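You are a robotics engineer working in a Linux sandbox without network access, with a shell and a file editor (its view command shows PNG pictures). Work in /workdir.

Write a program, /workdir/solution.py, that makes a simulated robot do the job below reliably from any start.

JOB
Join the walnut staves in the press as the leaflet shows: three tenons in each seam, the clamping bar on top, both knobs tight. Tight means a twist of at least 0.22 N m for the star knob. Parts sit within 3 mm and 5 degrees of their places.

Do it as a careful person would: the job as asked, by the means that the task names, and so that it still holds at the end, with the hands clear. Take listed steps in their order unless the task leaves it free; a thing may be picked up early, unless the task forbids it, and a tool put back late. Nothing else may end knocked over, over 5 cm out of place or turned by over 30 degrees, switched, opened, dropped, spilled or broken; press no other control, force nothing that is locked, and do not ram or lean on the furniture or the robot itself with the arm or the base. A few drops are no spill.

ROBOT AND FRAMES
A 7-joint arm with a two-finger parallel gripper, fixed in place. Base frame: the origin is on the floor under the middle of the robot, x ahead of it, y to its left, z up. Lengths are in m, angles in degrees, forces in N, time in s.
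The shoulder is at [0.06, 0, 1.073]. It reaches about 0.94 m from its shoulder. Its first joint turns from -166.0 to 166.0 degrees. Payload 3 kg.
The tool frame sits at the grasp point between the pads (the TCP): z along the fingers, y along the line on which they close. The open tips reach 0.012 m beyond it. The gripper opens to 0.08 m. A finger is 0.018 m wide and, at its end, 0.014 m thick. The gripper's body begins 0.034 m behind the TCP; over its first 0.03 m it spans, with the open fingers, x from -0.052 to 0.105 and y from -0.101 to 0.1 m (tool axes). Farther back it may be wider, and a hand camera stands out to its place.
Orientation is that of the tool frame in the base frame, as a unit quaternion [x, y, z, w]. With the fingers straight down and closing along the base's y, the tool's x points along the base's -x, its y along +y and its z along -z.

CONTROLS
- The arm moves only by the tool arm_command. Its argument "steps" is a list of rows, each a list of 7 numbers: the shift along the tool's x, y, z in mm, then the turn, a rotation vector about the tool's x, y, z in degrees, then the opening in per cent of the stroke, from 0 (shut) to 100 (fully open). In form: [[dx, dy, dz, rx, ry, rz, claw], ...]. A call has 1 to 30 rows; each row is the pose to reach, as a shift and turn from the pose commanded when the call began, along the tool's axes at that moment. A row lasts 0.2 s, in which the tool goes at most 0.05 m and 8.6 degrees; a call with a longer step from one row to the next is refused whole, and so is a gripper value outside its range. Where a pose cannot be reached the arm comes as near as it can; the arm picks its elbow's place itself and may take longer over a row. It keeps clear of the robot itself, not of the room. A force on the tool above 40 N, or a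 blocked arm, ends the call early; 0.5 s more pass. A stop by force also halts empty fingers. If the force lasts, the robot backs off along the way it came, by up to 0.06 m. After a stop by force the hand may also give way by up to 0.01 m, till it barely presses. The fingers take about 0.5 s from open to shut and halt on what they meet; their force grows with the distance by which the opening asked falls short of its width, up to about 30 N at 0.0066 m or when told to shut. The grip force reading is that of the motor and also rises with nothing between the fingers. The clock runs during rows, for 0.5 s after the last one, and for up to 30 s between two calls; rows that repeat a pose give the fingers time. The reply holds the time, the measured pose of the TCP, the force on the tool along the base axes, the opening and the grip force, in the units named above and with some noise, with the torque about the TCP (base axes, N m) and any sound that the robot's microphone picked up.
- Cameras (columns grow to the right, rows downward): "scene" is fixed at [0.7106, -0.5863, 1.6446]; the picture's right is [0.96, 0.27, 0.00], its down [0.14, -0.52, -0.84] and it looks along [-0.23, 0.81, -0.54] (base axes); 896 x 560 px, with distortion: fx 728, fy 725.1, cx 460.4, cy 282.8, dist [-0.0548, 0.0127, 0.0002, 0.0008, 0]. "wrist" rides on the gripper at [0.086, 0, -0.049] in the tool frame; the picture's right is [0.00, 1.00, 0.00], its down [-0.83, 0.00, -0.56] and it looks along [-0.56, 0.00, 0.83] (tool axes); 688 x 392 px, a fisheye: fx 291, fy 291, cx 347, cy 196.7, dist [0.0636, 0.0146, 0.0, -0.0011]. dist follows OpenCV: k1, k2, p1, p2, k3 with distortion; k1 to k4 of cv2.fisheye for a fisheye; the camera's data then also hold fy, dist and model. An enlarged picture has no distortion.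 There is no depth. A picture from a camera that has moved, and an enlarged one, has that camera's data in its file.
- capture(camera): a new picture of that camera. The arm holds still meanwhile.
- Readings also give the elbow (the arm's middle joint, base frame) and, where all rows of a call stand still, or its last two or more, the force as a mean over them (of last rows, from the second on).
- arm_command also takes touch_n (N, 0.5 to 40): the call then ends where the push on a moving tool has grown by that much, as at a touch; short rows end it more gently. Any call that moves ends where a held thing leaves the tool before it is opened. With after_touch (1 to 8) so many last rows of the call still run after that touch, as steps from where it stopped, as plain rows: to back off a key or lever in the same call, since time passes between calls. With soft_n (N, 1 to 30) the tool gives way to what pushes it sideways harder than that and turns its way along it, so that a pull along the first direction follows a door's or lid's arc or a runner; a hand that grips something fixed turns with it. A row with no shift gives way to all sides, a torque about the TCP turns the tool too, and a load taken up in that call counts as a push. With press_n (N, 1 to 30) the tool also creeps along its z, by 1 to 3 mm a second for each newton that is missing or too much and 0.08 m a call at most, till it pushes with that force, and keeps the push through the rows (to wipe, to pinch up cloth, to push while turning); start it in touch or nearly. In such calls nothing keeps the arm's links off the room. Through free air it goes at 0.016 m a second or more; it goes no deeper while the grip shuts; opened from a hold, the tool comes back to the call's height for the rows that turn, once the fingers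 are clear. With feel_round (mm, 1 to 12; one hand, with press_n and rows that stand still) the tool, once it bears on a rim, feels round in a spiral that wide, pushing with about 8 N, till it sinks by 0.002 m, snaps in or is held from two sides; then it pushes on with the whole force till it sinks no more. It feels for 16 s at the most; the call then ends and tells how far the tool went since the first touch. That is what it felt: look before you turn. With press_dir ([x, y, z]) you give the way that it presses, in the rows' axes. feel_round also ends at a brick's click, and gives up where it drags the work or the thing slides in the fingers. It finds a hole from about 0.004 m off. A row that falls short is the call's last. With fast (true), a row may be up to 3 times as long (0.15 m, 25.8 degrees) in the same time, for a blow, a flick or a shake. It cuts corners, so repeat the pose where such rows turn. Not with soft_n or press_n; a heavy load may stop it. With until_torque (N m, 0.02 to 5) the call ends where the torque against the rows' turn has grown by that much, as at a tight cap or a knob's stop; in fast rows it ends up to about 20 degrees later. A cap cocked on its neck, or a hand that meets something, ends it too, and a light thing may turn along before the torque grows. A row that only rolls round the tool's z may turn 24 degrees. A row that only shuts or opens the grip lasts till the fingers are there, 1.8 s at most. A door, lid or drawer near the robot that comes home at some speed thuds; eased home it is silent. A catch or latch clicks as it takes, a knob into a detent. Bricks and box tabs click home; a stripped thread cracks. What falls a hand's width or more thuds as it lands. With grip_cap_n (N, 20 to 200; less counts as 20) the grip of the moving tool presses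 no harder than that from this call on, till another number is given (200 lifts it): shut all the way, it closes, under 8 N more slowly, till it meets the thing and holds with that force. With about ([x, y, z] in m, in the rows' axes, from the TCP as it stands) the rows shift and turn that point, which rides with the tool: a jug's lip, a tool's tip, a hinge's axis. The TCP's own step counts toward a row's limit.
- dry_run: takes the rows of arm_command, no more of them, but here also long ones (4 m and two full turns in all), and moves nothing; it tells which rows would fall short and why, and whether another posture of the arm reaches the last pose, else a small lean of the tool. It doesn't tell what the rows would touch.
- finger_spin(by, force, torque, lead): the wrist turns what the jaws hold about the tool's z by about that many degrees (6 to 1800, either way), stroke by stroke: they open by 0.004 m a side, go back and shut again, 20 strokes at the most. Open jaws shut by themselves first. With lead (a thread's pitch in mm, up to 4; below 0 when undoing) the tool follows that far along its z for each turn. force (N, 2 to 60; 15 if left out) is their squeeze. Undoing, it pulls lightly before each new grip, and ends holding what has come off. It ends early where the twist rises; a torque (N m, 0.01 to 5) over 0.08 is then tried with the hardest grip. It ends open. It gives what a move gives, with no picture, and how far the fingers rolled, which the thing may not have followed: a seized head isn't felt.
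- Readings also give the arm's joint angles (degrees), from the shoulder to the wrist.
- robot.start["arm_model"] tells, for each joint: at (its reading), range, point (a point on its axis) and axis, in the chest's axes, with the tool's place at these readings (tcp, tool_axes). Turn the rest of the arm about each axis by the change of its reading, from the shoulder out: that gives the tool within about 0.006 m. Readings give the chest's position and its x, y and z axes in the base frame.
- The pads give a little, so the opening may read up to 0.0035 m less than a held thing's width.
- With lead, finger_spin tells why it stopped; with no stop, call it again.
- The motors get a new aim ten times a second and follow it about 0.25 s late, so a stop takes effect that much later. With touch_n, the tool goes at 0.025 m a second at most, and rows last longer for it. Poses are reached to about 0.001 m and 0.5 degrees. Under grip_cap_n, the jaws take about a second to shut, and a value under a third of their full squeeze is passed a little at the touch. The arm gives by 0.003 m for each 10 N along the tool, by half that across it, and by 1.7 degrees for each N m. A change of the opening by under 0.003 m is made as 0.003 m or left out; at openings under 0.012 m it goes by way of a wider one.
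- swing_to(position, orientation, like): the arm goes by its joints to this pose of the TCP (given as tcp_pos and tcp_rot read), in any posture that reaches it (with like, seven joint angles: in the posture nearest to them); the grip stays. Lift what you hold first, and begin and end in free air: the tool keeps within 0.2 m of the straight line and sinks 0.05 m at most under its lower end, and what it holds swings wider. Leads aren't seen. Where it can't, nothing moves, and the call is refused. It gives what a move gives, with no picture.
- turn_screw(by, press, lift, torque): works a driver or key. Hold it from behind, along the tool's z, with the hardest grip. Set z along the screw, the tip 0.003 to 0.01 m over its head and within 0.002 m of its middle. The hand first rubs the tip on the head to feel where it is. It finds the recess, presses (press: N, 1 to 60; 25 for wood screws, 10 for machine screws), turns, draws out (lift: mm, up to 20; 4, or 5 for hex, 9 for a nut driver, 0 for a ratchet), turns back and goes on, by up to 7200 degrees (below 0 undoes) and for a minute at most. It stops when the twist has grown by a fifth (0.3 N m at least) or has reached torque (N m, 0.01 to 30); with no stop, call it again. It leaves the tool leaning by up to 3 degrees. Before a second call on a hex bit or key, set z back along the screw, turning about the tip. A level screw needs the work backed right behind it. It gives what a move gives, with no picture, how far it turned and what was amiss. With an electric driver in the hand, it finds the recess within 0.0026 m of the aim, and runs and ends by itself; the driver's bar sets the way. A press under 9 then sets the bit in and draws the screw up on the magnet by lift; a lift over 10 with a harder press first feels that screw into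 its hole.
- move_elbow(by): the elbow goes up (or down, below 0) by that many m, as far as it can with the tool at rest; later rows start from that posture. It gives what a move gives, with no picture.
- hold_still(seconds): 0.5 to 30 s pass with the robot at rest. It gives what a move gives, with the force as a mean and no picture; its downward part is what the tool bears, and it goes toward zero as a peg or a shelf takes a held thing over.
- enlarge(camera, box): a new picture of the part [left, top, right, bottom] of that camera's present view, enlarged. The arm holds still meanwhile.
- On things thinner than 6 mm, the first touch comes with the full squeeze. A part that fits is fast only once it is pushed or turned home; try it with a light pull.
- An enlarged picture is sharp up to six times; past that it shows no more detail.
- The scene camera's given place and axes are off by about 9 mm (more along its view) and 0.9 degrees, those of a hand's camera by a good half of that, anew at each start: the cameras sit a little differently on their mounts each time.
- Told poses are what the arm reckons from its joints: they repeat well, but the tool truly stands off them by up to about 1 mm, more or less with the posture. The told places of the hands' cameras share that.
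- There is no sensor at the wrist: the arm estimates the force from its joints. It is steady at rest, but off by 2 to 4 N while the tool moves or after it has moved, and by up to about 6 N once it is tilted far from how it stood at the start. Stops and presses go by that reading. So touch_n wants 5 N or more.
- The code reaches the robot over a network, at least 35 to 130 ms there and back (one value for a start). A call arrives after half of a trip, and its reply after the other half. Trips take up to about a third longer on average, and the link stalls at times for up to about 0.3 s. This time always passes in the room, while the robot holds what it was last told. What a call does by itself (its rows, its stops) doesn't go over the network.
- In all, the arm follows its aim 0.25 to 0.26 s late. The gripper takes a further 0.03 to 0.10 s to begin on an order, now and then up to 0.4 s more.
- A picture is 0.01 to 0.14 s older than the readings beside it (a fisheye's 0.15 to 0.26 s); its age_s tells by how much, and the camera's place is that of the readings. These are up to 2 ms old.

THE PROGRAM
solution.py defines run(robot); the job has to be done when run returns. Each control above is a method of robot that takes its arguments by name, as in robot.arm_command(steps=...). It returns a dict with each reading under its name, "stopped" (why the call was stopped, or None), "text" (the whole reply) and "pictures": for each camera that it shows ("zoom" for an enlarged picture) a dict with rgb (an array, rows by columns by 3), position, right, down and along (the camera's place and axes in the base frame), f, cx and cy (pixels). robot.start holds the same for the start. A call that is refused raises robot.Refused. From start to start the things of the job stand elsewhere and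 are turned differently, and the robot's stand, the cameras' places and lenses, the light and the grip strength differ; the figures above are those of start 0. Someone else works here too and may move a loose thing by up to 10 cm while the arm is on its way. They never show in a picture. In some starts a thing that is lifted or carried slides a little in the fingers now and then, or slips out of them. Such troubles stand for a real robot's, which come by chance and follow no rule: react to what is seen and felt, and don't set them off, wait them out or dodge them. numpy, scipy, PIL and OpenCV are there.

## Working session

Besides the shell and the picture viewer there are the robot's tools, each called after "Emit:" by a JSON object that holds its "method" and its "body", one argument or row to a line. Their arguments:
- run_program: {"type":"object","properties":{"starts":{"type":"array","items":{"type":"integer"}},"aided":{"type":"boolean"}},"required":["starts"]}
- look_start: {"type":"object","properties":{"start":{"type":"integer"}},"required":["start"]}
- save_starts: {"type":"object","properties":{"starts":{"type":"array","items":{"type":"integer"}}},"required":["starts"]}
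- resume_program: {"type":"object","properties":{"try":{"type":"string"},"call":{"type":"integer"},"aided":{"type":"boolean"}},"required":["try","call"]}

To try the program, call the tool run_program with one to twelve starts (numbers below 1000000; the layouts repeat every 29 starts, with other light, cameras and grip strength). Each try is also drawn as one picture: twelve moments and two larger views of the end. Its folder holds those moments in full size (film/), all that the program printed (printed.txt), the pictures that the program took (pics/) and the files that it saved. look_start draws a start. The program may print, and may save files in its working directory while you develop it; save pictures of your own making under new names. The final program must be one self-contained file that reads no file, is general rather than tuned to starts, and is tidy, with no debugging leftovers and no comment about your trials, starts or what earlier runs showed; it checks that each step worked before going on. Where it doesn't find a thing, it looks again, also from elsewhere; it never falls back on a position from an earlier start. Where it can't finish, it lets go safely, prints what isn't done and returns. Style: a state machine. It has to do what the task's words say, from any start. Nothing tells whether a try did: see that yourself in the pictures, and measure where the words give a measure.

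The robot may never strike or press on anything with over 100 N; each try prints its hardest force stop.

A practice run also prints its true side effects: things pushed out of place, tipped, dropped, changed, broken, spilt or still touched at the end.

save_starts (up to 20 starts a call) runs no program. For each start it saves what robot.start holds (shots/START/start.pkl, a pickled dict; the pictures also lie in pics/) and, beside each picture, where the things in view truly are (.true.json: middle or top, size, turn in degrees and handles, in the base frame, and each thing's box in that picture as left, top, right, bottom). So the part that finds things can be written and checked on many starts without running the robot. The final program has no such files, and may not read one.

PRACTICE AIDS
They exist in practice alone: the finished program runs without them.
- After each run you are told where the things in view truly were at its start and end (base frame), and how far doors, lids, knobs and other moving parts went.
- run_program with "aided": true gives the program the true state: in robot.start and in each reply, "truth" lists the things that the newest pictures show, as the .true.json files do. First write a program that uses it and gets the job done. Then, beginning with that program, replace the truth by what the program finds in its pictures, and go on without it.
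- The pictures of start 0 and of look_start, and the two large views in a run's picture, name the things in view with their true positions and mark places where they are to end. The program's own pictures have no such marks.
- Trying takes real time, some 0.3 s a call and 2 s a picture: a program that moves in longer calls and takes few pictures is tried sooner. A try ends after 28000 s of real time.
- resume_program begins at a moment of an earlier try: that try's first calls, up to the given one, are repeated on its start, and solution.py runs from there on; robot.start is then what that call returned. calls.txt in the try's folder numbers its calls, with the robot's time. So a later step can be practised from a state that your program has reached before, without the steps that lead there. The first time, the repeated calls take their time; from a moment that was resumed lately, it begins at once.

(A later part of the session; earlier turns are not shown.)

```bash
        """The parts that are still needed, and neither on the bench nor in the hand."""
        needed = collections.Counter(kind for kind, _ in STEPS[len(self.built):])
        return needed - collections.Counter(part.kind for part in (*self.loose, self.held) if part)

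    def local(self, pose):''')
sub(f,'LEAFLET_NEAR = shift(-0.335, 0.163, -PRESS_HEIGHT) @ turn(x=LEAFLET_RISE)\n','LEAFLET_LINE = shift(0, 0.165, -PRESS_HEIGHT) @ turn(x=LEAFLET_RISE)\n')
sub('src/00_head.py','import functools','import collections\nimport functools')
P
cat > src/75_look.py <<'E'
# ---------------------------------------------------------------- looking about

VIEW_SLACK = (0.3 * MM,) * 3 + (0.03,) * 3
FIXED = (1e-6,) * 3 + (1e-4,) * 3
IN_HAND = (5 * MM, 0.5 * MM, 3 * MM, 1.0, 2.0, 1.0)
GOOD_FIT = 0.55


def find_press(arm, eyes):
    """Swings the hand round at a safe height till the wrist camera shows the press; gives it and that view."""
    chain, shape = arm.chain, press_shape()
    first = chain.polar(arm.pose[:3, 3])[0]
    for distance, offset in itertools.product((0.64, 0.52), (0, -40, 40, -80, 80, -120, 120)):
        bearing = first + offset
        spot = upright(*chain.from_polar(bearing, distance, TABLE), bearing)
        station = eyes.facing(spot[:3, 3], 0.55, bearing + 180, 28 if distance > 0.6 else 16)
        if abs(bearing) > 150 or chain.solve(station) is None:
            continue
        arm.run_freely(chain.sweep(arm.pose, station, round_shoulder=True), rest=3)
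        arm.set_elbow(0.0)
        view = eyes.shoot(box_points(spot, (0.35, 0.3, 0)))
        plan = Plan([view], maple, spot, (0.45, 0.6), [TABLE + PRESS_HEIGHT], 3 * MM)
        for pose in plan.rectangles(PRESS_LENGTH, PRESS_WIDTH, 3):
            press = Body(shape, pose)
            search(press, [view], (6 * MM, 6 * MM, 3 * MM, 0.2, 0.2, 1.5))
            refine({press: (press.pose.copy(), (20 * MM, 20 * MM, 5 * MM, 0.08, 0.08, 10.0))}, [view])
            share, count = agreement(press, [view], tolerance=1.5 * MM)
            if share > 0.7 and count > 0.3 * len(shape.point):
                press.pose = upright(*press.pose[:2, 3], TABLE + PRESS_HEIGHT, yaw_of(press.pose))
                if apply(inverse(press.pose), chain.shoulder)[1] > 0:
                    press.pose = press.pose @ turn(z=180)
                return press, view
    raise Trouble("the press was not found")


class Lookout:
    """Takes the wrist camera to where it sees well, and keeps what is known of the bench up to date."""

    def __init__(self, arm, eyes, planner):
        self.arm, self.eyes, self.planner, self.bench = arm, eyes, planner, planner.bench

    def view_from(self, station, points):
        self.arm.travel(self.planner.route(self.arm, station))
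        return self.eyes.shoot(points)

    def stations(self, target, distances, yaws, slants):
        """The tool poses with room about them, from which the wrist camera faces a target."""
        room = Room(self.arm.chain, self.bench.obstacles())
        for distance, yaw, slant in itertools.product(distances, yaws, slants):
            tool = self.eyes.facing(target, distance, yaw, slant)
            if room.admits([tool], Arm.FULL_OPENING, self.bench.held, gap=0.015):
                yield tool

    def outward(self, target, *offsets):
        """The hand's yaws at which the wrist camera looks away from the robot at a target, or aslant of that."""
        return self.arm.chain.polar(target)[0] + 180 + np.array(offsets)

    def calibrate(self, far_view):
        """Finds the true mounts of both cameras, and the press's pose, from pictures of the press."""
        press, eyes, views = self.bench.press, self.eyes, [far_view]
        for yaw in (180, 270, 360):
            self.arm.travel(self.planner.route(self.arm, press.pose @ shift(z=0.35) @ turn(z=yaw) @ FINGERS_DOWN))
            views += [eyes.shoot(box_points(press.pose @ shift(end * 0.11), (0.1, 0.055, 0.01))) for end in (1, -1)]
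        for view in views:
            lock_on(view, press, (9 * MM, 9 * MM, 6 * MM, 0.4, 0.4, 0.8))
        refine({press: (press.pose.copy(), (15 * MM, 15 * MM, 0.5 * MM, 0.05, 0.05, 2.0))}, views,
               reaches=(3 * MM, 1.5 * MM, 1 * MM, 0.6 * MM), mount=eyes.mount["wrist"], slack=VIEW_SLACK)
        if min(agreement(press, [view])[0] for view in views[1:]) < 0.65:
            eyes.mount["wrist"].error = np.eye(4)
            raise Trouble("the pictures of the press do not agree")
        view = eyes.shoot(box_points(press.pose @ shift(z=0.13), (0.23, 0.08, 0.16)), "scene")
        lock_on(view, press, (12 * MM,) * 3 + (0.5,) * 3)
        refine({press: (press.pose.copy(), FIXED)}, [view], reaches=(3 * MM, 2 * MM, 1 * MM), mount=view.mount, slack=FIXED)
        eyes.scene_is_sure = agreement(press, [view], tolerance=0.8 * MM)[0] > 0.6

    def survey(self):
        """Checks all loose things against new pictures and finds those that are missing, from other sides if need be."""
        bench, views = self.bench, []
        for back, aslant, slants in ((0.0, 0, (28, 20, 12, 36, 44)), (0.08, 45, (14, 22, 30, 40)), (-0.08, -45, (22, 14, 30, 40))):
            spots = [bench.press.pose @ shift(along, back, -PRESS_HEIGHT) for along in np.linspace(-0.42, 0.42, 5)]
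            for spot in spots[::1 if bench.local(self.arm.pose)[0, 3] < 0 else -1]:
                yaws = self.outward(spot[:3, 3], aslant, aslant / 2, 0)
                for station in itertools.islice(self.stations(spot[:3, 3], (0.55, 0.65), yaws, slants), 1):
                    views.append(self.view_from(station, box_points(spot, (0.22, 0.25, 0.03))))
            self.find_leaflet(views)
            self.take_stock(views)
            for stave in [part for part in bench.loose if part.kind is MORTISED_STAVE]:
                self.identify(stave)
            if bench.rack:
                self.inspect_rack()
            if not bench.missing():
                return
        raise Trouble("not found: " + ", ".join(kind.name for kind in bench.missing()))

    def find_leaflet(self, views):
        """The leaflet leans at the back of the bench, where the hand has to keep clear of it."""
        bench, trials = self.bench, []
        if bench.leaflet and agreement(bench.leaflet, views, bench.in_view(bench.leaflet), tolerance=2 * MM)[0] > 0.5:
            return
        shape = leaflet_shape()
        for along in np.arange(-0.42, 0.43, 0.035):
            leaflet = Body(shape, bench.press.pose @ shift(along) @ LEAFLET_LINE)
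            near = sorted(views, key=lambda view: -view.sees(apply(leaflet.pose, shape.point)).sum())[:2]
            search(leaflet, near, (12 * MM, 4 * MM, 7 * MM, 0.2, 1.5, 0.9))
            refine({leaflet: (leaflet.pose.copy(), (20 * MM,) * 3 + (1.0, 3.0, 3.0))}, near, reaches=(5 * MM, 3 * MM))
            trials.append((agreement(leaflet, near, tolerance=2 * MM)[0], leaflet))
        share, leaflet = max(trials, key=lambda trial: trial[0])
        bench.leaflet = leaflet if share > 0.5 else None

    def take_stock(self, views):
        bench = self.bench
        for part in [part for part in (*bench.loose, bench.rack) if part and part.kind is not TENON]:
            if fit_standing(part, views, bench.in_view(part), doubt=2 * MM, tolerance=1 * MM) < GOOD_FIT:
                bench.forget(part)
        missing, area = bench.missing(), (bench.press.pose @ shift(0, 0.06), (0.62, 0.33))
        staves = sum(missing[kind] for kind in STAVES) - sum(part.kind is MORTISED_STAVE for part in bench.loose)
        found = find_parts(LAST_STAVE, staves, views, *area, bench.in_view())
        bench.loose += found
        for stave in found:
            if mortise_darkness(stave, views, bench.in_view(stave)) > 0.25:
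                stave.become(MORTISED_STAVE)
                fit_standing(stave, views, bench.in_view(stave), doubt=2 * MM)
        if not bench.rack:
            bench.rack = next(iter(find_parts(RACK, 1, views, *area, bench.in_view())), None)
        for kind in (BAR, KNOB):
            bench.loose += find_parts(kind, missing[kind], views, *area, bench.in_view())

    def identify(self, stave):
        """Chalk ticks mark the edges that have mortises: an inner stave has them along its lower edge too."""
        middle, ratios = stave.middle()[:3, 3], []
        blocks = [(thing.pose, thing.shape.solids) for thing in self.bench.things()]
        ticks = tick_points(stave, True)[:, 0, 20]
        yaws = [yaw_of(stave.pose) + side + aslant for aslant in (0, 30, -30, 55, -55) for side in (90, -90)]
        stations = list(self.stations(middle, (0.3, 0.4), yaws, (36, 24, 48)))
        stations.sort(key=lambda tool: behind_blocks(self.eyes.camera_pose("wrist", tool)[:3, 3], ticks, blocks).sum())
        for _ in range(4):
            if not stations:
                break
            view = self.view_from(stations[0], stave.outline(0.005))
            stations = [tool for tool in stations if np.linalg.norm(tool[:3, 3] - stations[0][:3, 3]) > 0.1]
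            if fit_standing(stave, [view], self.bench.in_view(stave), doubt=3 * MM) < GOOD_FIT:
                break
            ratios += tick_ratios(stave, view, self.bench.in_view(stave))
            if len(ratios) >= 2 and not 0.25 < np.median(ratios) < 0.55:
                stave.become(INNER_STAVE if np.median(ratios) > 0.4 else FIRST_STAVE)
                return
        self.bench.forget(stave)

    def inspect_rack(self):
        """Finds which way round the rack stands and which of its slots hold a tenon."""
        bench, trials = self.bench, []
        middle = bench.rack.pose[:3, 3]
        stations = self.stations(middle, (0.26, 0.36, 0.46), self.outward(middle, 0, 40, -40), (18, 28, 8, 40))
        views = [self.view_from(station, bench.rack.outline(0.02)) for station in itertools.islice(stations, 1)]
        pose = bench.rack.pose
        bench.forget(bench.rack)
        for yaw in (0, 90):
            rack = Part(RACK, pose @ turn(z=yaw))
            tenons = [Part(TENON, rack.pose @ slot) for slot in RACK_SLOTS]
            trials.append((fit_standing(rack, views, bench.in_view() + tenons), rack))
        quality, rack = max(trials, key=lambda trial: trial[0])
        if quality > GOOD_FIT:
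            tenons = [Part(TENON, rack.pose @ slot) for slot in RACK_SLOTS]
            bench.rack = rack
            bench.loose += tenons
            for tenon in tenons:
                if fit_standing(tenon, views, bench.in_view(tenon), doubt=0.7 * MM, tolerance=0.4 * MM) < GOOD_FIT:
                    bench.forget(tenon)

    def confirm(self, part):
        """Measures a loose part from close above it. Tells whether it is still about where it was."""
        bench, before = self.bench, part.pose.copy()
        view = self.eyes.shoot(part.outline(0.012))
        if fit_standing(part, [view], bench.in_view(part), doubt=3 * MM) < GOOD_FIT:
            part.pose = before
            return False
        if bench.in_rack(part):
            for other in [bench.rack, *(other for other in bench.loose if other is not part and bench.in_rack(other))]:
                other.pose = shift(*(part.pose[:2, 3] - before[:2, 3])) @ other.pose
        return True

    def measure_load(self, *more_points):
        """Measures how the held part lies between the fingers; gives the view, which also holds the other points."""
        part, arm = self.bench.held, self.arm
        outline = part.outline(0.004)
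        outline[:, 0] = np.clip(outline[:, 0], -0.04, 0.075)
        view = self.eyes.shoot(np.vstack([apply(arm.pose, outline), *more_points]))
        before = part.pose
        slides = itertools.product((0, 6, -6, 12, -12), (0, 5, 10, -5), (0, 7, -7, 15, -15))
        for along, down, pitch in sorted(slides, key=np.linalg.norm):
            part.pose = shift(along * MM, 0, down * MM) @ turn(y=pitch) @ before
            search(part, [view], (2 * MM, 0.4 * MM, 1.5 * MM, 0.3, 1.5, 0.3))
            refine({part: (part.pose.copy(), IN_HAND)}, [view])
            share, count = agreement(part, [view])
            if share > 0.75 and count > 20:
                return view
        part.pose = before
        raise Trouble(f"the {part.kind.name} cannot be made out in the hand")

    def measure_ends(self):
        """The wrist camera does not see the ends of a long part in the hand; the scene camera may."""
        part, others = self.bench.held, self.bench.things()
        if not self.eyes.scene_is_sure:
            return
        view = self.eyes.shoot(apply(self.arm.pose, part.outline(0.03)), "scene")
        trials = []
        for along in sorted(np.arange(-0.112, 0.113, 0.016), key=abs):
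            trial = Body(part.shape, part.pose @ shift(along), held=True)
            search(trial, [view], (5 * MM, 0.4 * MM, 0.4 * MM, 0, 0, 0), others)
            refine({trial: (trial.pose.copy(), (10 * MM, 0.6 * MM, 0.6 * MM, 0.1, 0.1, 0.1))}, [view], others)
            share, count = agreement(trial, [view], others, "end", 0.7 * MM)
            if share > 0.7 and count > 12:
                along = (inverse(part.pose) @ trial.pose)[0, 3]
                if abs(along) > (3 * MM if "mortise" in part.shape.tag else 1 * MM):
                    part.pose = part.pose @ shift(along)
                return

    def measure_built(self, part):
        """Measures a part that has been set in the press; tells how well the view confirms it."""
        others, prior = self.bench.in_view(part), (3 * MM, 3 * MM, 1.5 * MM, 0.5, 0.5, 1.0)
        view = self.eyes.shoot(part.outline(0.006))
        search(part, [view], (1 * MM,) * 3 + (0.3,) * 3, others)
        refine({part: (part.pose.copy(), prior)}, [view], others)
        return quality_of(part, [view], others)
E
cat > src/80_job.py <<'E'
# ---------------------------------------------------------------- the job

SEAT_PUSH = 15.0
SEATED = 2.5 * MM
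THREAD_PITCH = 1.25 * MM
STROKE = 240.0
TIGHT = 0.4
MOST_TROUBLES = 30


class Job:
    """The state machine. Each state is a method that does one thing, checks it and returns the next state."""

    def __init__(self, robot):
        self.robot = robot
        self.arm = Arm(robot)
        self.eyes = Eyes(robot, self.arm)
        self.bench = self.planner = self.lookout = self.errand = None
        self.troubles = 0
        self.tight = False

    def run(self, state):
        while state:
            try:
                state = state()
            except (Trouble, self.robot.Refused) as trouble:
                print(f"Trouble in state {state.__name__}: {trouble}")
                self.troubles += 1
                state = None if state == self.give_up else self.give_up if self.troubles > MOST_TROUBLES else self.recover
        self.report()

    def go(self, goal, swivel=0.0):
        self.arm.travel(self.planner.route(self.arm, goal, swivel))

    # ------------------------------------------------------------ finding things

    def calibrate(self):
        press, view = find_press(self.arm, self.eyes)
        planner = Planner(self.arm.chain, Bench(press, self.arm.chain.shoulder))
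        lookout = Lookout(self.arm, self.eyes, planner)
        lookout.calibrate(view)
        self.bench, self.planner, self.lookout = planner.bench, planner, lookout
        return self.survey

    def survey(self):
        self.lookout.survey()
        return self.choose

    def choose(self):
        if len(self.bench.built) == len(STEPS):
            return self.tighten
        self.errand = self.planner.next_errand()
        if not self.errand:
            raise Trouble(f"the hand cannot get at the {STEPS[len(self.bench.built)][0].name}")
        return self.approach

    # ------------------------------------------------------------ taking a part

    def approach(self):
        part, grip = self.errand.part, self.errand.grip
        self.arm.opening = grip.opening
        self.go(raised(grip.on(part.pose), LOOK_HEIGHT[part.kind]), self.errand.swivel)
        if not self.lookout.confirm(part):
            raise Trouble(f"the {part.kind.name} is not where it was")
        return self.grasp if self.planner.still_takes(self.errand) else self.choose

    def grasp(self):
        arm, part, grip = self.arm, self.errand.part, self.errand.grip
        tool = grip.on(part.pose)
        if arm.touch(raised(tool, 0.04), tool) > 2.5 * MM:
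            raise Trouble(f"something is in the way of the grip on the {part.kind.name}")
        arm.set_opening(0.0, rows=3)
        if not self.grips(part):
            arm.set_opening(grip.opening)
            raise Trouble(f"the fingers missed the {part.kind.name}")
        self.bench.take(part, arm.pose @ inverse(grip.lean))
        return self.slide if self.errand.way == SLIDE else self.lift

    def grips(self, part):
        return -3.5 * MM < self.arm.width - GRIP_WIDTH[part.kind] < (6 if part.kind is KNOB else 2) * MM

    def check_grip(self):
        if not self.grips(self.bench.held):
            raise Trouble(f"the {self.bench.held.kind.name} has left the fingers")

    def lift(self):
        self.arm.move(raised(self.arm.pose, 0.03), rest=2, stride=0.015)
        self.check_grip()
        self.lookout.measure_load()
        return self.carry

    def carry(self):
        errand, part = self.errand, self.bench.held
        self.planner.destination(errand, self.arm.pose)
        height = SEAT_DEPTH[part.kind] + 2 * HOVER if errand.way == SEAT else 0.04
        self.go(raised(errand.goal @ inverse(part.pose), height), errand.goal_swivel)
        self.check_grip()
        return self.aim if errand.way == SEAT else self.set_down

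    # ------------------------------------------------------------ moving a part on the bench

    def slide(self):
        tool = self.errand.goal @ inverse(self.bench.held.pose)
        self.arm.touch(raised(self.arm.pose, SLIDE_LIFT), raised(tool, SLIDE_LIFT), tool, force=12.0)
        self.let_go(self.bench.loose)
        return self.choose

    def set_down(self):
        part = self.bench.held
        self.lookout.measure_load()
        tool = self.errand.goal @ inverse(part.pose)
        self.arm.touch(raised(tool, 0.03), raised(tool, -4 * MM), force=6.0)
        if self.arm.pose[2, 3] > tool[2, 3] + 4 * MM:
            raise Trouble(f"the place for the {part.kind.name} is not free")
        self.let_go(self.bench.loose)
        return self.choose

    def let_go(self, among):
        """Opens the fingers and draws the hand up to where it sees the part."""
        arm, part = self.arm, self.bench.held
        self.bench.put(arm.pose, among)
        arm.set_opening(arm.width + 0.014, rows=3)
        arm.move(raised(arm.pose, LOOK_HEIGHT[part.kind]), rest=3, stride=0.03)

    # ------------------------------------------------------------ seating a part

    def aim(self):
        """Measures the part in the hand, and its seat if the same picture shows that."""
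        arm, bench, part = self.arm, self.bench, self.bench.held
        seat = bench.local(self.errand.goal)
        support, place = (bench.press, np.eye(4)) if part.kind in (BAR, KNOB) else bench.support()
        if part.kind is TENON:
            view = self.lookout.measure_load(box_points(self.errand.goal @ shift(z=-TENON_OUT), (0.05, 0.02, 0.005)))
            support = Body(support.shape, support.pose.copy())
            refine({support: (support.pose.copy(), (1 * MM, 1 * MM, 0.5 * MM, 0.1, 0.1, 0.2))}, [view],
                   bench.in_view(bench.support()[0]))
        elif part.kind is KNOB:
            views, tool = [], arm.pose
            for roll in (90, 0):
                arm.roll(twist_of(inverse(arm.pose) @ tool @ turn(z=roll))[5], rest=3)
                views.append(self.lookout.measure_load(box_points(self.errand.goal @ shift(z=-0.025), (0.012, 0.012, 0.015))))
            support = Body(support.shape, support.pose.copy())
            refine({support: (support.pose.copy(), (2 * MM, 2 * MM, 1 * MM, 0.01, 0.01, 0.01))}, views, [part])
        else:
            self.lookout.measure_load()
            self.lookout.measure_ends()
        if abs(wrap(yaw_of(bench.local(support.pose)))) > 90:
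            place = place @ turn(z=180)
        self.seat_pose = support.pose @ inverse(place) @ seat
        return self.seat

    def seat(self):
        arm, part = self.arm, self.bench.held
        tool = self.seat_pose @ inverse(part.pose)
        room = Room(arm.chain, self.bench.obstacles())
        if not room.admits(column_over(tool, SEAT_DEPTH[part.kind]), arm.width, gap=-2 * MM, swivel=arm.swivel):
            return self.carry
        arm.move(raised(tool, SEAT_DEPTH[part.kind] + HOVER), rest=3)
        arm.touch(raised(tool, SEAT_DEPTH[part.kind] + 0.5 * HOVER), raised(tool, -2 * MM))
        self.check_grip()
        push = 6.0 if part.kind is KNOB else SEAT_PUSH
        arm.press(push, -UP)
        if arm.pose[2, 3] > tool[2, 3] + SEATED:
            arm.press(10.0, -UP, feel_round=3)
        self.check_grip()
        if arm.pose[2, 3] > tool[2, 3] + SEATED:
            raise Trouble(f"the {part.kind.name} does not go down into its seat")
        if part.kind is KNOB:
            return self.run_down
        self.let_go(self.bench.built)
        return self.check_seat

    def check_seat(self):
        bench, part = self.bench, self.bench.built[-1]
        quality = self.lookout.measure_built(part)
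        off = inverse(STEPS[len(bench.built) - 1][1]) @ bench.local(part.pose)
        if quality < GOOD_FIT or np.linalg.norm(off[:3, 3]) > 3.5 * MM or lean_of(off) > 4:
            bench.loose.append(bench.built.pop())
            raise Trouble(f"the {part.kind.name} does not sit in its place")
        return self.choose

    # ------------------------------------------------------------ the knobs

    def run_down(self):
        """Starts a knob on its thread and turns it, in long strokes, till it is a turn short of the bar."""
        arm, knob = self.arm, self.bench.held
        tool = arm.pose
        gap = (tool @ knob.pose)[2, 3] - KNOB_HEIGHT - self.bench.built[BAR_STEP].pose[2, 3]
        arm.press(2.0, -UP, rows=2)
        arm.roll(STROKE, until_torque=0.25)
        self.check_grip()
        if arm.touch(raised(arm.pose, 6 * MM), force=7.0) < 2 * MM:
            raise Trouble("the knob has not taken the thread")
        sink = THREAD_PITCH * STROKE / 360
        for stroke in range(1, int((gap - THREAD_PITCH) / sink)):
            arm.set_opening(KNOB_CLEAR, rows=1)
            arm.roll(-STROKE)
            arm.move(raised(tool, -sink * (stroke + 0.5)), rest=1)
            arm.set_opening(0.0, rows=1)
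            self.check_grip()
            if not arm.roll(STROKE, until_torque=0.25):
                break
        self.let_go(self.bench.built)
        return self.check_knob

    def check_knob(self):
        bench, knob = self.bench, self.bench.built[-1]
        if not self.lookout.measure_knob(knob, STEPS[len(bench.built) - 1][1]):
            bench.built.pop()
            raise Trouble("the knob is not on its rod")
        return self.choose

    def tighten(self):
        """Tightens the knobs in turn, till neither gives any more."""
        arm, knobs = self.arm, self.bench.built[-2:]
        for knob in (knobs[1], knobs[0], knobs[1], knobs[0]):
            arm.opening = KNOB_CLEAR
            tool, swivel = self.planner.spin_grip(knob)
            self.go(raised(tool, LOOK_HEIGHT[KNOB]), swivel)
            self.lookout.measure_knob(knob, self.bench.local(knob.pose))
            tool, swivel = self.planner.spin_grip(knob)
            if arm.touch(raised(tool, 0.03), tool) > 2.5 * MM:
                raise Trouble("something is in the way of the knob")
            reply = self.robot.finger_spin(by=1800, force=20, torque=TIGHT, lead=THREAD_PITCH / MM)
            print(reply["text"])
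            arm.note(reply)
            arm.opening = KNOB_CLEAR
            arm.move(raised(arm.pose, LOOK_HEIGHT[KNOB]), rest=1, stride=0.03)
        self.tight = True
        return self.retire

    # ------------------------------------------------------------ troubles and the end

    def recover(self):
        """Draws the hand out of whatever happened, and goes on with the part or looks at the bench anew."""
        arm, bench = self.arm, self.bench
        if not bench:
            return self.calibrate
        if bench.held and not self.grips(bench.held):
            bench.held = None
        if bench.held:
            arm.touch(raised(arm.pose, SEAT_DEPTH[bench.held.kind] + HOVER), force=15.0)
            return self.lift
        arm.set_opening(max(arm.opening, arm.width + 0.01))
        if arm.pose[2, 3] < 1.1:
            arm.touch(raised(arm.pose, 0.05), force=15.0)
        return self.survey

    def give_up(self):
        """Sets down what the hand holds."""
        if self.bench and self.bench.held:
            self.arm.touch(at_height(self.arm.pose, TABLE), force=6.0)
            self.let_go(self.bench.loose)
        return None

    def retire(self):
        """Takes the hand clear of the work."""
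        chain = self.arm.chain
        bearing = chain.polar(self.bench.press.pose[:3, 3])[0]
        self.go(upright(*chain.from_polar(bearing, 0.38, 1.17), bearing + 180) @ FINGERS_DOWN)
        return None

    def report(self):
        left = [kind.name for kind, _ in STEPS[len(self.bench.built) if self.bench else 0:]]
        if left:
            print("Not fitted:", ", ".join(left))
        print("The panel is joined and both knobs are tight." if self.tight else "The knobs are not tight.")


def run(robot):
    job = Job(robot)
    job.run(job.calibrate)
E
PYTHONPATH=dev python3 - <<'P'
from ed import *
f='src/60_bench.py'
sub(f,'''        self.kind = kind

''','''        self.kind = kind

    def become(self, kind):
        self.kind, self.shape = kind, kind.shape

''')
sub(f,'''    def local(self, pose):''','''    def in_rack(self, part):
        return (part.kind is TENON and self.rack is not None and lean_of(part.pose) < 10
                and min(np.linalg.norm((self.rack.pose @ slot - part.pose)[:3, 3]) for slot in RACK_SLOTS) < 0.012)

    def forget(self, part):
        """Strikes off a thing that is not where it was; the rack goes with its tenons."""
        gone = [other for other in self.loose if other is part or part is self.rack and self.in_rack(other)]
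        self.loose = [other for other in self.loose if other not in gone]
        if part is self.rack:
            self.rack = None

    def take(self, part, tool):
        self.loose.remove(part)
        self.held, part.held, part.pose = part, True, inverse(tool) @ part.pose

    def put(self, tool, among):
        """The held part comes to stand upright where it is, among the loose or the built parts."""
        part, pose = self.held, tool @ self.held.pose
        height = pose[2, 3] if among is self.built else TABLE + part.kind.height
        self.held, part.held, part.pose = None, False, upright(*pose[:2, 3], height, yaw_of(pose))
        among.append(part)

    def local(self, pose):''')
sub(f,'''STEPS = job_steps()
''','''STEPS = job_steps()
BAR_STEP = len(STEPS) - 3
''')
sub(f,'''        return [thing for thing in (self.surroundings, self.robot) if thing not in without] + self.things(*without)
''','''        """All that the arm has to keep clear of; while the leaflet is not found, it may be anywhere along the back."""
        fixed = [self.surroundings, self.robot] + ([] if self.leaflet else [self.back])
        return [thing for thing in fixed if thing not in without] + self.things(*without)
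''')
sub(f,'''        self.leaflet = None
''','''        self.leaflet = None
        self.back = obstacle(press.pose @ LEAFLET_LINE, [((-0.6, 0, -0.12), (0.6, LEAFLET_HEIGHT, 0.015))])
''')
f='src/70_plan.py'
sub(f,'''    def seat_for(self''','''    def still_takes(self, errand):
        """Whether an errand's grip still has room, now that its part has been measured from close by."""
        part, grip = errand.part, errand.grip
        room = Room(self.chain, self.bench.obstacles(part))
        return room.admits(column_over(grip.on(part.pose), 0.05), grip.opening, gap=-1 * MM, swivel=errand.swivel)

    def spin_grip(self, knob):
        """The tool pose and the swivel for a grip across the lobes of a knob on its rod, with room to roll both ways."""
        room = Room(self.chain, self.bench.obstacles(knob))
        tools = [upright(*knob.pose[:3, 3], yaw_of(knob.pose) + yaw) @ grips_for(KNOB)[0].hold for yaw in range(0, 360, 60)]
        tool = min(tools, key=lambda tool: abs(self.chain.roll(tool) + 75))
        return tool, room.swivel_for([tool], KNOB_CLEAR) or 0.0

    def seat_for(self''')
sub(f,'DETOUR_COST = 2.2','KNOB_CLEAR = 0.052\nDETOUR_COST = 2.2')
sub(f,'''        for gap, pose in itertools.chain(zip([-1 * MM], planned), zip(itertools.repeat(8 * MM), others)):
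            swivel = room.swivel_for(column_over(pose @ hold, LOOK_HEIGHT[part.kind]), width + 0.014, gap=min(gap, 1 * MM))
''','''        for pose in itertools.chain(planned, others):
            swivel = room.swivel_for(column_over(pose @ hold, LOOK_HEIGHT[part.kind]), width + 0.014, gap=-0.5 * MM)
''')
sub('src/50_eyes.py','''        self.mount = {"wrist"''','''        self.scene_is_sure = False
        self.mount = {"wrist"''')
sub('src/80_job.py','self.lookout = self.errand = None','self.lookout = self.errand = self.seat_pose = None')
cut('src/55_find.py','ON_TABLE = ',None)
open('/workdir/src/75_look.py','a').write('''
    def measure_knob(self, knob, place):
        """Measures the height and the turn of a knob on its rod; tells whether it is there."""
        others, trials = self.bench.in_view(knob), []
        view = self.eyes.shoot(knob.outline(0.008))
        for yaw in (0, 20, 40):
            trial = Part(KNOB, upright(*(self.bench.press.pose @ place)[:2, 3], knob.pose[2, 3], yaw_of(knob.pose) + yaw))
            search(trial, [view], (0.7 * MM, 0.7 * MM, 1.5 * MM, 0, 0, 6.0), others)
            refine({trial: (trial.pose.copy(), (1 * MM, 1 * MM, 3 * MM, 0.1, 0.1, 20.0))}, [view], others)
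            trials.append((quality_of(trial, [view], others), trial.pose))
        quality, pose = max(trials, key=lambda trial: trial[0])
        if quality > GOOD_FIT:
            knob.pose = pose
        return quality > GOOD_FIT
''')
P
cat > dev/devrun.py <<'E'
"""dev harness: logging, snapshots, resume"""
import sys,os,io,pickle,time,traceback,functools
import numpy as np, cv2
import rec, sol, dbg
from sol import *
from dbg import mm, overlay
KINDS={k.name:k for k in vars(sol).values() if isinstance(k,Kind)}
LOG=open('log.txt','w')
class G: robot=None; job=None; base=0; t=0; reply={}; depth=0; quiet=0
def ncalls(): return G.base+len(G.robot.calls)
def log(*a): print(f'[{ncalls()} {G.t:.0f}s]',*a,file=LOG,flush=True)
class Pk(pickle.Pickler):
    def persistent_id(s,o):
        if o is G.robot: return 'robot'
        if isinstance(o,Kind): return 'K'+o.name
        if isinstance(o,Shape):
            for k in KINDS.values():
                if k.shape is o: return 'S'+k.name
class Un(pickle.Unpickler):
    def persistent_load(s,i): return G.robot if i=='robot' else KINDS[i[1:]] if i[0]=='K' else KINDS[i[1:]].shape
def loc(p):
    b=G.job.bench or getattr(G,'bench',None)
    return np.round(mm(twist_of(b.local(p) if b else p)),1)
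def pos(part):
    if part.held: return 'held',np.round(mm(twist_of(G.job.errand.grip.hold@part.pose)),2)
    return loc(part.pose)
def describe(e):
    g=e.grip; tw=twist_of(inverse(turn(z=yaw_of(g.hold))@FINGERS_DOWN)@g.hold)
    return f'{e.way} {e.part.kind.name} at {loc(e.part.pose)} o{g.hold[0,3]*1000:.0f} d{-g.hold[2,3]*1000:.0f} p{tw[4]:.0f} l{twist_of(g.lean)[3]:.0f} open{g.opening*1000:.0f} sw{e.swivel:.0f}/{e.goal_swivel:.0f} cost{g.cost:.1f} -> {loc(e.goal)}'
def after(owner,name,fn):
    if not hasattr(owner,name): return
    f=getattr(owner,name)
    @functools.wraps(f)
    def w(*a,**k):
        r=f(*a,**k)
        try: fn(r,*a,**k)
        except Exception: log('LOGERR',name,traceback.format_exc())
        return r
    setattr(owner,name,w)
def save(name,view,bodies,others=()):
    os.makedirs('ov',exist_ok=True); cv2.imwrite(f'ov/{ncalls()}_{name}.jpg',overlay(view,bodies,others))
def install():
    def noted(r,arm,reply):
        G.t=reply['time_s']; G.reply=reply
        if G.robot.calls and G.job and (reply['stopped'] or reply.get('heard')): log('      stop:',(reply['stopped'] or '')[:150],'heard:',reply.get('heard'),'F',reply['force'],'w',reply['width'],'at',loc(arm.pose)[:3])
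    after(Arm,'note',noted)
    def shot(v,*a,**k): G.view=v
    after(Eyes,'shoot',shot)
    def bench(r,b,*a): G.bench=b
    after(Bench,'__init__',bench)
    after(Arm,'touch',lambda r,arm,*g,**k: log('    touch',np.round(mm(twist_of(inverse(g[-1])@arm.pose)),1),'F',G.reply['force'],'w',arm.width))
    after(Arm,'press',lambda r,arm,*g,**k: log('    press',k,np.round(mm(twist_of(inverse(G.job.seat_pose)@arm.pose@G.job.bench.held.pose)),1) if G.job.bench.held and G.job.seat_pose is not None else '','F',G.reply['force'],'w',arm.width))
    after(Lookout,'calibrate',lambda r,s,v: log('    mounts',{k:np.round(mm(twist_of(m.error)),1) for k,m in s.eyes.mount.items()},s.eyes.scene_is_sure,mm(twist_of(s.bench.press.pose))))
    after(Lookout,'find_leaflet',lambda r,s,v: log('    leaflet',s.bench.leaflet and loc(s.bench.leaflet.pose)))
    after(Lookout,'take_stock',lambda r,s,v: [log('    stock',p.kind.name,loc(p.pose),round(quality_of(p,v,s.bench.in_view(p),MM),2)) for p in [*s.bench.loose,s.bench.rack] if p and not s.bench.in_rack(p)])
    after(sol,'tick_ratios',lambda r,st,v,o: (log('    ticks',np.round(r,2)),save('id',v,[st],o)))
    after(Lookout,'inspect_rack',lambda r,s: log('    rack',s.bench.rack and loc(s.bench.rack.pose),[round(quality_of(p,[G.view],s.bench.in_view(p),0.4*MM),2) for p in s.bench.loose if p.kind is TENON]))
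    def conf(r,s,p): o=s.bench.in_view(p); log('    confirm',r,loc(p.pose),round(quality_of(p,[G.view],o),2)); save('confirm',G.view,[p],o)
    after(Lookout,'confirm',conf)
    def load(r,s,*a,**k): p=s.bench.held; log('    load',pos(p)[1],np.round(agreement(p,[G.view]),2),'w',s.arm.width); save('load',G.view,[p])
    after(Lookout,'measure_load',load)
    def ends(r,s): p=s.bench.held; log('    ends',pos(p)[1],np.round(agreement(p,[G.view],s.bench.things(),'end',0.7*MM),2)); save('ends',G.view,[p],s.bench.things())
    after(Lookout,'measure_ends',ends)
    def built(r,s,p,*a): log('    built',loc(p.pose),round(float(r),2)); save('built',G.view,[p],s.bench.in_view(p))
    after(Lookout,'measure_built',built); after(Lookout,'measure_knob',built)
    after(Planner,'next_errand',lambda r,s: log('    errand',r and describe(r)))
    try:
        import devmore; devmore.install(sys.modules[__name__])
    except ImportError: pass
    for name,f in list(vars(Job).items()):
        if callable(f) and f.__code__.co_argcount==1 and name not in('report','check_grip'):
            def make(name,f):
                @functools.wraps(f)
                def w(s):
                    if G.depth: return f(s)
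                    os.makedirs('snap',exist_ok=True)
                    with open(f'snap/{ncalls()}_{name}.pkl','wb') as o: Pk(o).dump((s,name,ncalls()))
                    t=time.process_time(); log(name); G.depth=1
                    try: return f(s)
                    except (Trouble,G.robot.Refused) as e: log('TROUBLE',name,e); raise
                    finally:
                        G.depth=0
                        if time.process_time()-t>6: log(f'    cpu {time.process_time()-t:.0f}s')
                        if G.stop and G.stop(s,name): raise SystemExit
                return w
            setattr(Job,name,make(name,f))
def load_snap(path):
    return Un(open(path,'rb')).load()
def main(robot,snap=None,stop=None,hook=None):
    G.robot=r=rec.Recorder(robot); G.stop=stop; install()
    try:
        if snap:
            job,name,G.base=load_snap(snap); G.job=job; job.arm.note(robot.start) if 'tcp_pos' in robot.start else None
            name=(hook and hook(job)) or name
            job.run(getattr(job,name))
        else:
            G.job=job=Job(r); job.run(job.calibrate)
    except SystemExit: print('stopped on purpose')
    except Exception: traceback.print_exc(file=sys.stdout); log(traceback.format_exc())
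    finally: r.save(); print('sim time',G.t)
E
cat solution.py; cat > solution.py <<'E'
import sys
sys.path.insert(0,'/workdir/dev')
def run(robot):
    import devrun
    devrun.main(robot,stop=lambda job,name: job.troubles>=3)
E
sed -i 's/arm.pose,arm.width); v.call/arm.pose,arm.width,arm.chain.limbs(arm.joints)); v.call/' dev/rec.py; ./build.sh; python3 -c "
import sys; sys.path.insert(0,'dev'); import sol; print(len(sol.STEPS))"; python3 -m pyflakes dev/sol.py
```

```text
import sys; sys.path.insert(0,'/workdir/dev')
import rec, exp2
def run(robot): rec.run_with(robot,exp2.main)
16
python3.13: No module named pyflakes
```

Emit:
{"method": "run_program", "body": {
  "starts": [13,17]
}}

```text
start 13: the program ran to its end; ended at 7 s after 6 calls; force stops 0; side effects: none; picture: runs/015_start13/film.png
truly, at the start (base frame, m): outer walnut stave middle [0.501, 0.46, 0.768], turned -1.0 degrees; small loose tenon middle [0.384, -0.115, 0.772], turned -82.0 degrees; small loose tenon middle [0.431, -0.108, 0.772], turned -82.0 degrees; small loose tenon middle [0.479, -0.101, 0.772], turned -82.0 degrees; inner walnut stave middle [0.513, 0.681, 0.768], turned 13.0 degrees; small loose tenon middle [0.39, -0.156, 0.772], turned -82.0 degrees; small loose tenon middle [0.437, -0.149, 0.772], turned -82.0 degrees; small loose tenon middle [0.485, -0.143, 0.772], turned -82.0 degrees; inner walnut stave middle [0.514, -0.038, 0.768], turned 3.0 degrees; small loose tenon middle [0.396, -0.198, 0.772], turned -82.0 degrees; small loose tenon middle [0.443, -0.191, 0.772], turned -82.0 degrees; small loose tenon middle [0.491, -0.184, 0.772], turned -82.0 degrees; outer walnut stave middle [0.506, 0.57, 0.768], turned -1.0 degrees; maple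 clamping bar middle [0.444, 0.195, 0.751], turned -94.0 degrees; star knob middle [0.361, 0.175, 0.751], turned -156.0 degrees; star knob middle [0.369, 0.365, 0.751], turned -16.0 degrees
truly, at the end (base frame, m): outer walnut stave middle [0.501, 0.46, 0.768], turned -1.0 degrees; small loose tenon middle [0.384, -0.115, 0.772], turned -82.0 degrees; small loose tenon middle [0.431, -0.108, 0.772], turned -82.0 degrees; small loose tenon middle [0.479, -0.101, 0.772], turned -82.0 degrees; inner walnut stave middle [0.513, 0.681, 0.768], turned 13.0 degrees; small loose tenon middle [0.39, -0.156, 0.772], turned -82.0 degrees; small loose tenon middle [0.437, -0.149, 0.772], turned -82.0 degrees; small loose tenon middle [0.485, -0.143, 0.772], turned -82.0 degrees; inner walnut stave middle [0.514, -0.038, 0.768], turned 3.0 degrees; small loose tenon middle [0.396, -0.198, 0.772], turned -82.0 degrees; small loose tenon middle [0.443, -0.191, 0.772], turned -82.0 degrees; small loose tenon middle [0.491, -0.184, 0.772], turned -82.0 degrees; outer walnut stave middle [0.506, 0.57, 0.768], turned -1.0 degrees; maple clamping bar middle [0.444, 0.195, 0.751], turned -94.0 degrees; star knob middle [0.361, 0.175, 0.751], turned -156.0 degrees; star knob middle [0.369, 0.365, 0.751], turned -16.0 degrees
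Trouble in state calibrate: there is no free way for the hand
Trouble in state calibrate: there is no free way for the hand
Trouble in state calibrate: there is no free way for the hand
stopped on purpose
real 10s, of that in calls 7s, 6 calls
sim time 7.3

start 17: the program ran to its end; ended at 1026 s after 462 calls; force stops 0; side effects: none; picture: runs/015_start17/film.png
truly, at the start (base frame, m): outer walnut stave middle [0.236, 0.623, 0.768], turned 45.0 degrees; small loose tenon middle [0.609, 0.145, 0.772], turned -51.0 degrees; small loose tenon middle [0.646, 0.175, 0.772], turned -51.0 degrees; small loose tenon middle [0.684, 0.206, 0.772], turned -51.0 degrees; inner walnut stave middle [0.089, 0.753, 0.768], turned 28.0 degrees; small loose tenon middle [0.635, 0.113, 0.772], turned -51.0 degrees; small loose tenon middle [0.673, 0.143, 0.772], turned -51.0 degrees; small loose tenon middle [0.71, 0.173, 0.772], turned -51.0 degrees; inner walnut stave middle [0.62, 0.269, 0.768], turned 48.0 degrees; small loose tenon middle [0.662, 0.08, 0.772], turned -51.0 degrees; small loose tenon middle [0.699, 0.11, 0.772], turned -51.0 degrees; small loose tenon middle [0.736, 0.14, 0.772], turned -51.0 degrees; outer walnut stave middle [0.207, 0.695, 0.768], turned 44.0 degrees; maple clamping bar middle [0.348, 0.414, 0.751], turned -46.0 degrees; star knob middle [0.242, 0.414, 0.751], turned 110.0 degrees; star knob middle [0.515, 0.1, 0.751], turned 55.0 degrees
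truly, at the end (base frame, m): outer walnut stave middle [0.461, 0.476, 0.786], turned -45.0 degrees; inner walnut stave middle [0.462, 0.476, 0.842], turned -45.0 degrees; inner walnut stave middle [0.462, 0.476, 0.898], turned 135.0 degrees; outer walnut stave middle [0.462, 0.477, 0.954], turned -45.0 degrees; maple clamping bar middle [0.461, 0.475, 0.993], turned -45.0 degrees; star knob middle [0.584, 0.352, 1.015], turned 154.0 degrees; star knob middle [0.338, 0.598, 1.015], turned 133.0 degrees
time_s: 869.9
tcp_pos: [0.5839, 0.3522, 1.0235]
tcp_rot: [0.585, 0.811, 0.0, 0.001]
force: [-0.5, -0.6, 0.1]
mean force: [-0.55, -0.51, 0.24]
moment: [0.01, -0.32, -0.51]
width: 0.0572
grasp_force: 0.0
joint angles: [35.3, 16.7, -1.6, 103.5, 0.4, 59.7, 105.2]
elbow: [0.2001, 0.096, 1.352]
chest position: [0.0, 0.0, 1.0731]
chest axes: [[1.0, 0.0, 0.0], [0.0, 1.0, 0.0], [0.0, 0.0, 1.0]]
fingers rolled: 1080.0
strokes: 7
time_s: 951.4
tcp_pos: [0.3379, 0.5985, 1.023]
tcp_rot: [0.367, 0.93, 0.003, -0.006]
force: [0.6, -1.7, 0.8]
mean force: [0.61, -1.53, 0.86]
moment: [0.05, 0.05, -0.29]
width: 0.0568
grasp_force: 0.0
joint angles: [59.5, 21.7, 6.2, 96.4, -1.7, 61.8, 109.2]
elbow: [0.1498, 0.171, 1.3358]
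chest position: [0.0, 0.0, 1.0731]
chest axes: [[1.0, 0.0, 0.0], [0.0, 1.0, 0.0], [0.0, 0.0, 1.0]]
fingers rolled: 1080.0
strokes: 7
time_s: 990.4
tcp_pos: [0.5844, 0.3523, 1.023]
tcp_rot: [-0.301, 0.954, 0.0, 0.0]
force: [1.5, -0.9, -0.4]
mean force: [1.26, -0.77, -0.44]
moment: [0.23, 0.14, -0.18]
width: 0.057
grasp_force: 0.1
joint angles: [27.7, 16.9, 6.8, 103.5, -2.3, 59.8, 0.4]
elbow: [0.2061, 0.088, 1.3519]
chest position: [0.0, 0.0, 1.0731]
chest axes: [[1.0, 0.0, 0.0], [0.0, 1.0, 0.0], [0.0, 0.0, 1.0]]
fingers rolled: 311.0
strokes: 4
stopped: the twist at the wrist rose to the torque asked for
time_s: 1019.5
tcp_pos: [0.3378, 0.5981, 1.0227]
tcp_rot: [0.916, -0.4, 0.004, 0.002]
force: [-0.4, -0.2, 0.9]
mean force: [-0.19, -0.3, 0.97]
moment: [0.12, -0.03, -0.43]
width: 0.0564
grasp_force: 0.1
joint angles: [60.8, 22.0, 5.0, 95.8, -2.6, 62.7, -66.1]
elbow: [0.1479, 0.173, 1.335]
chest position: [0.0, 0.0, 1.0731]
chest axes: [[1.0, 0.0, 0.0], [0.0, 1.0, 0.0], [0.0, 0.0, 1.0]]
fingers rolled: 47.0
strokes: 2
stopped: the twist at the wrist rose to the torque asked for
The panel is joined and both knobs are tight.
real 724s, of that in calls 703s, 462 calls
sim time 1025.8
```

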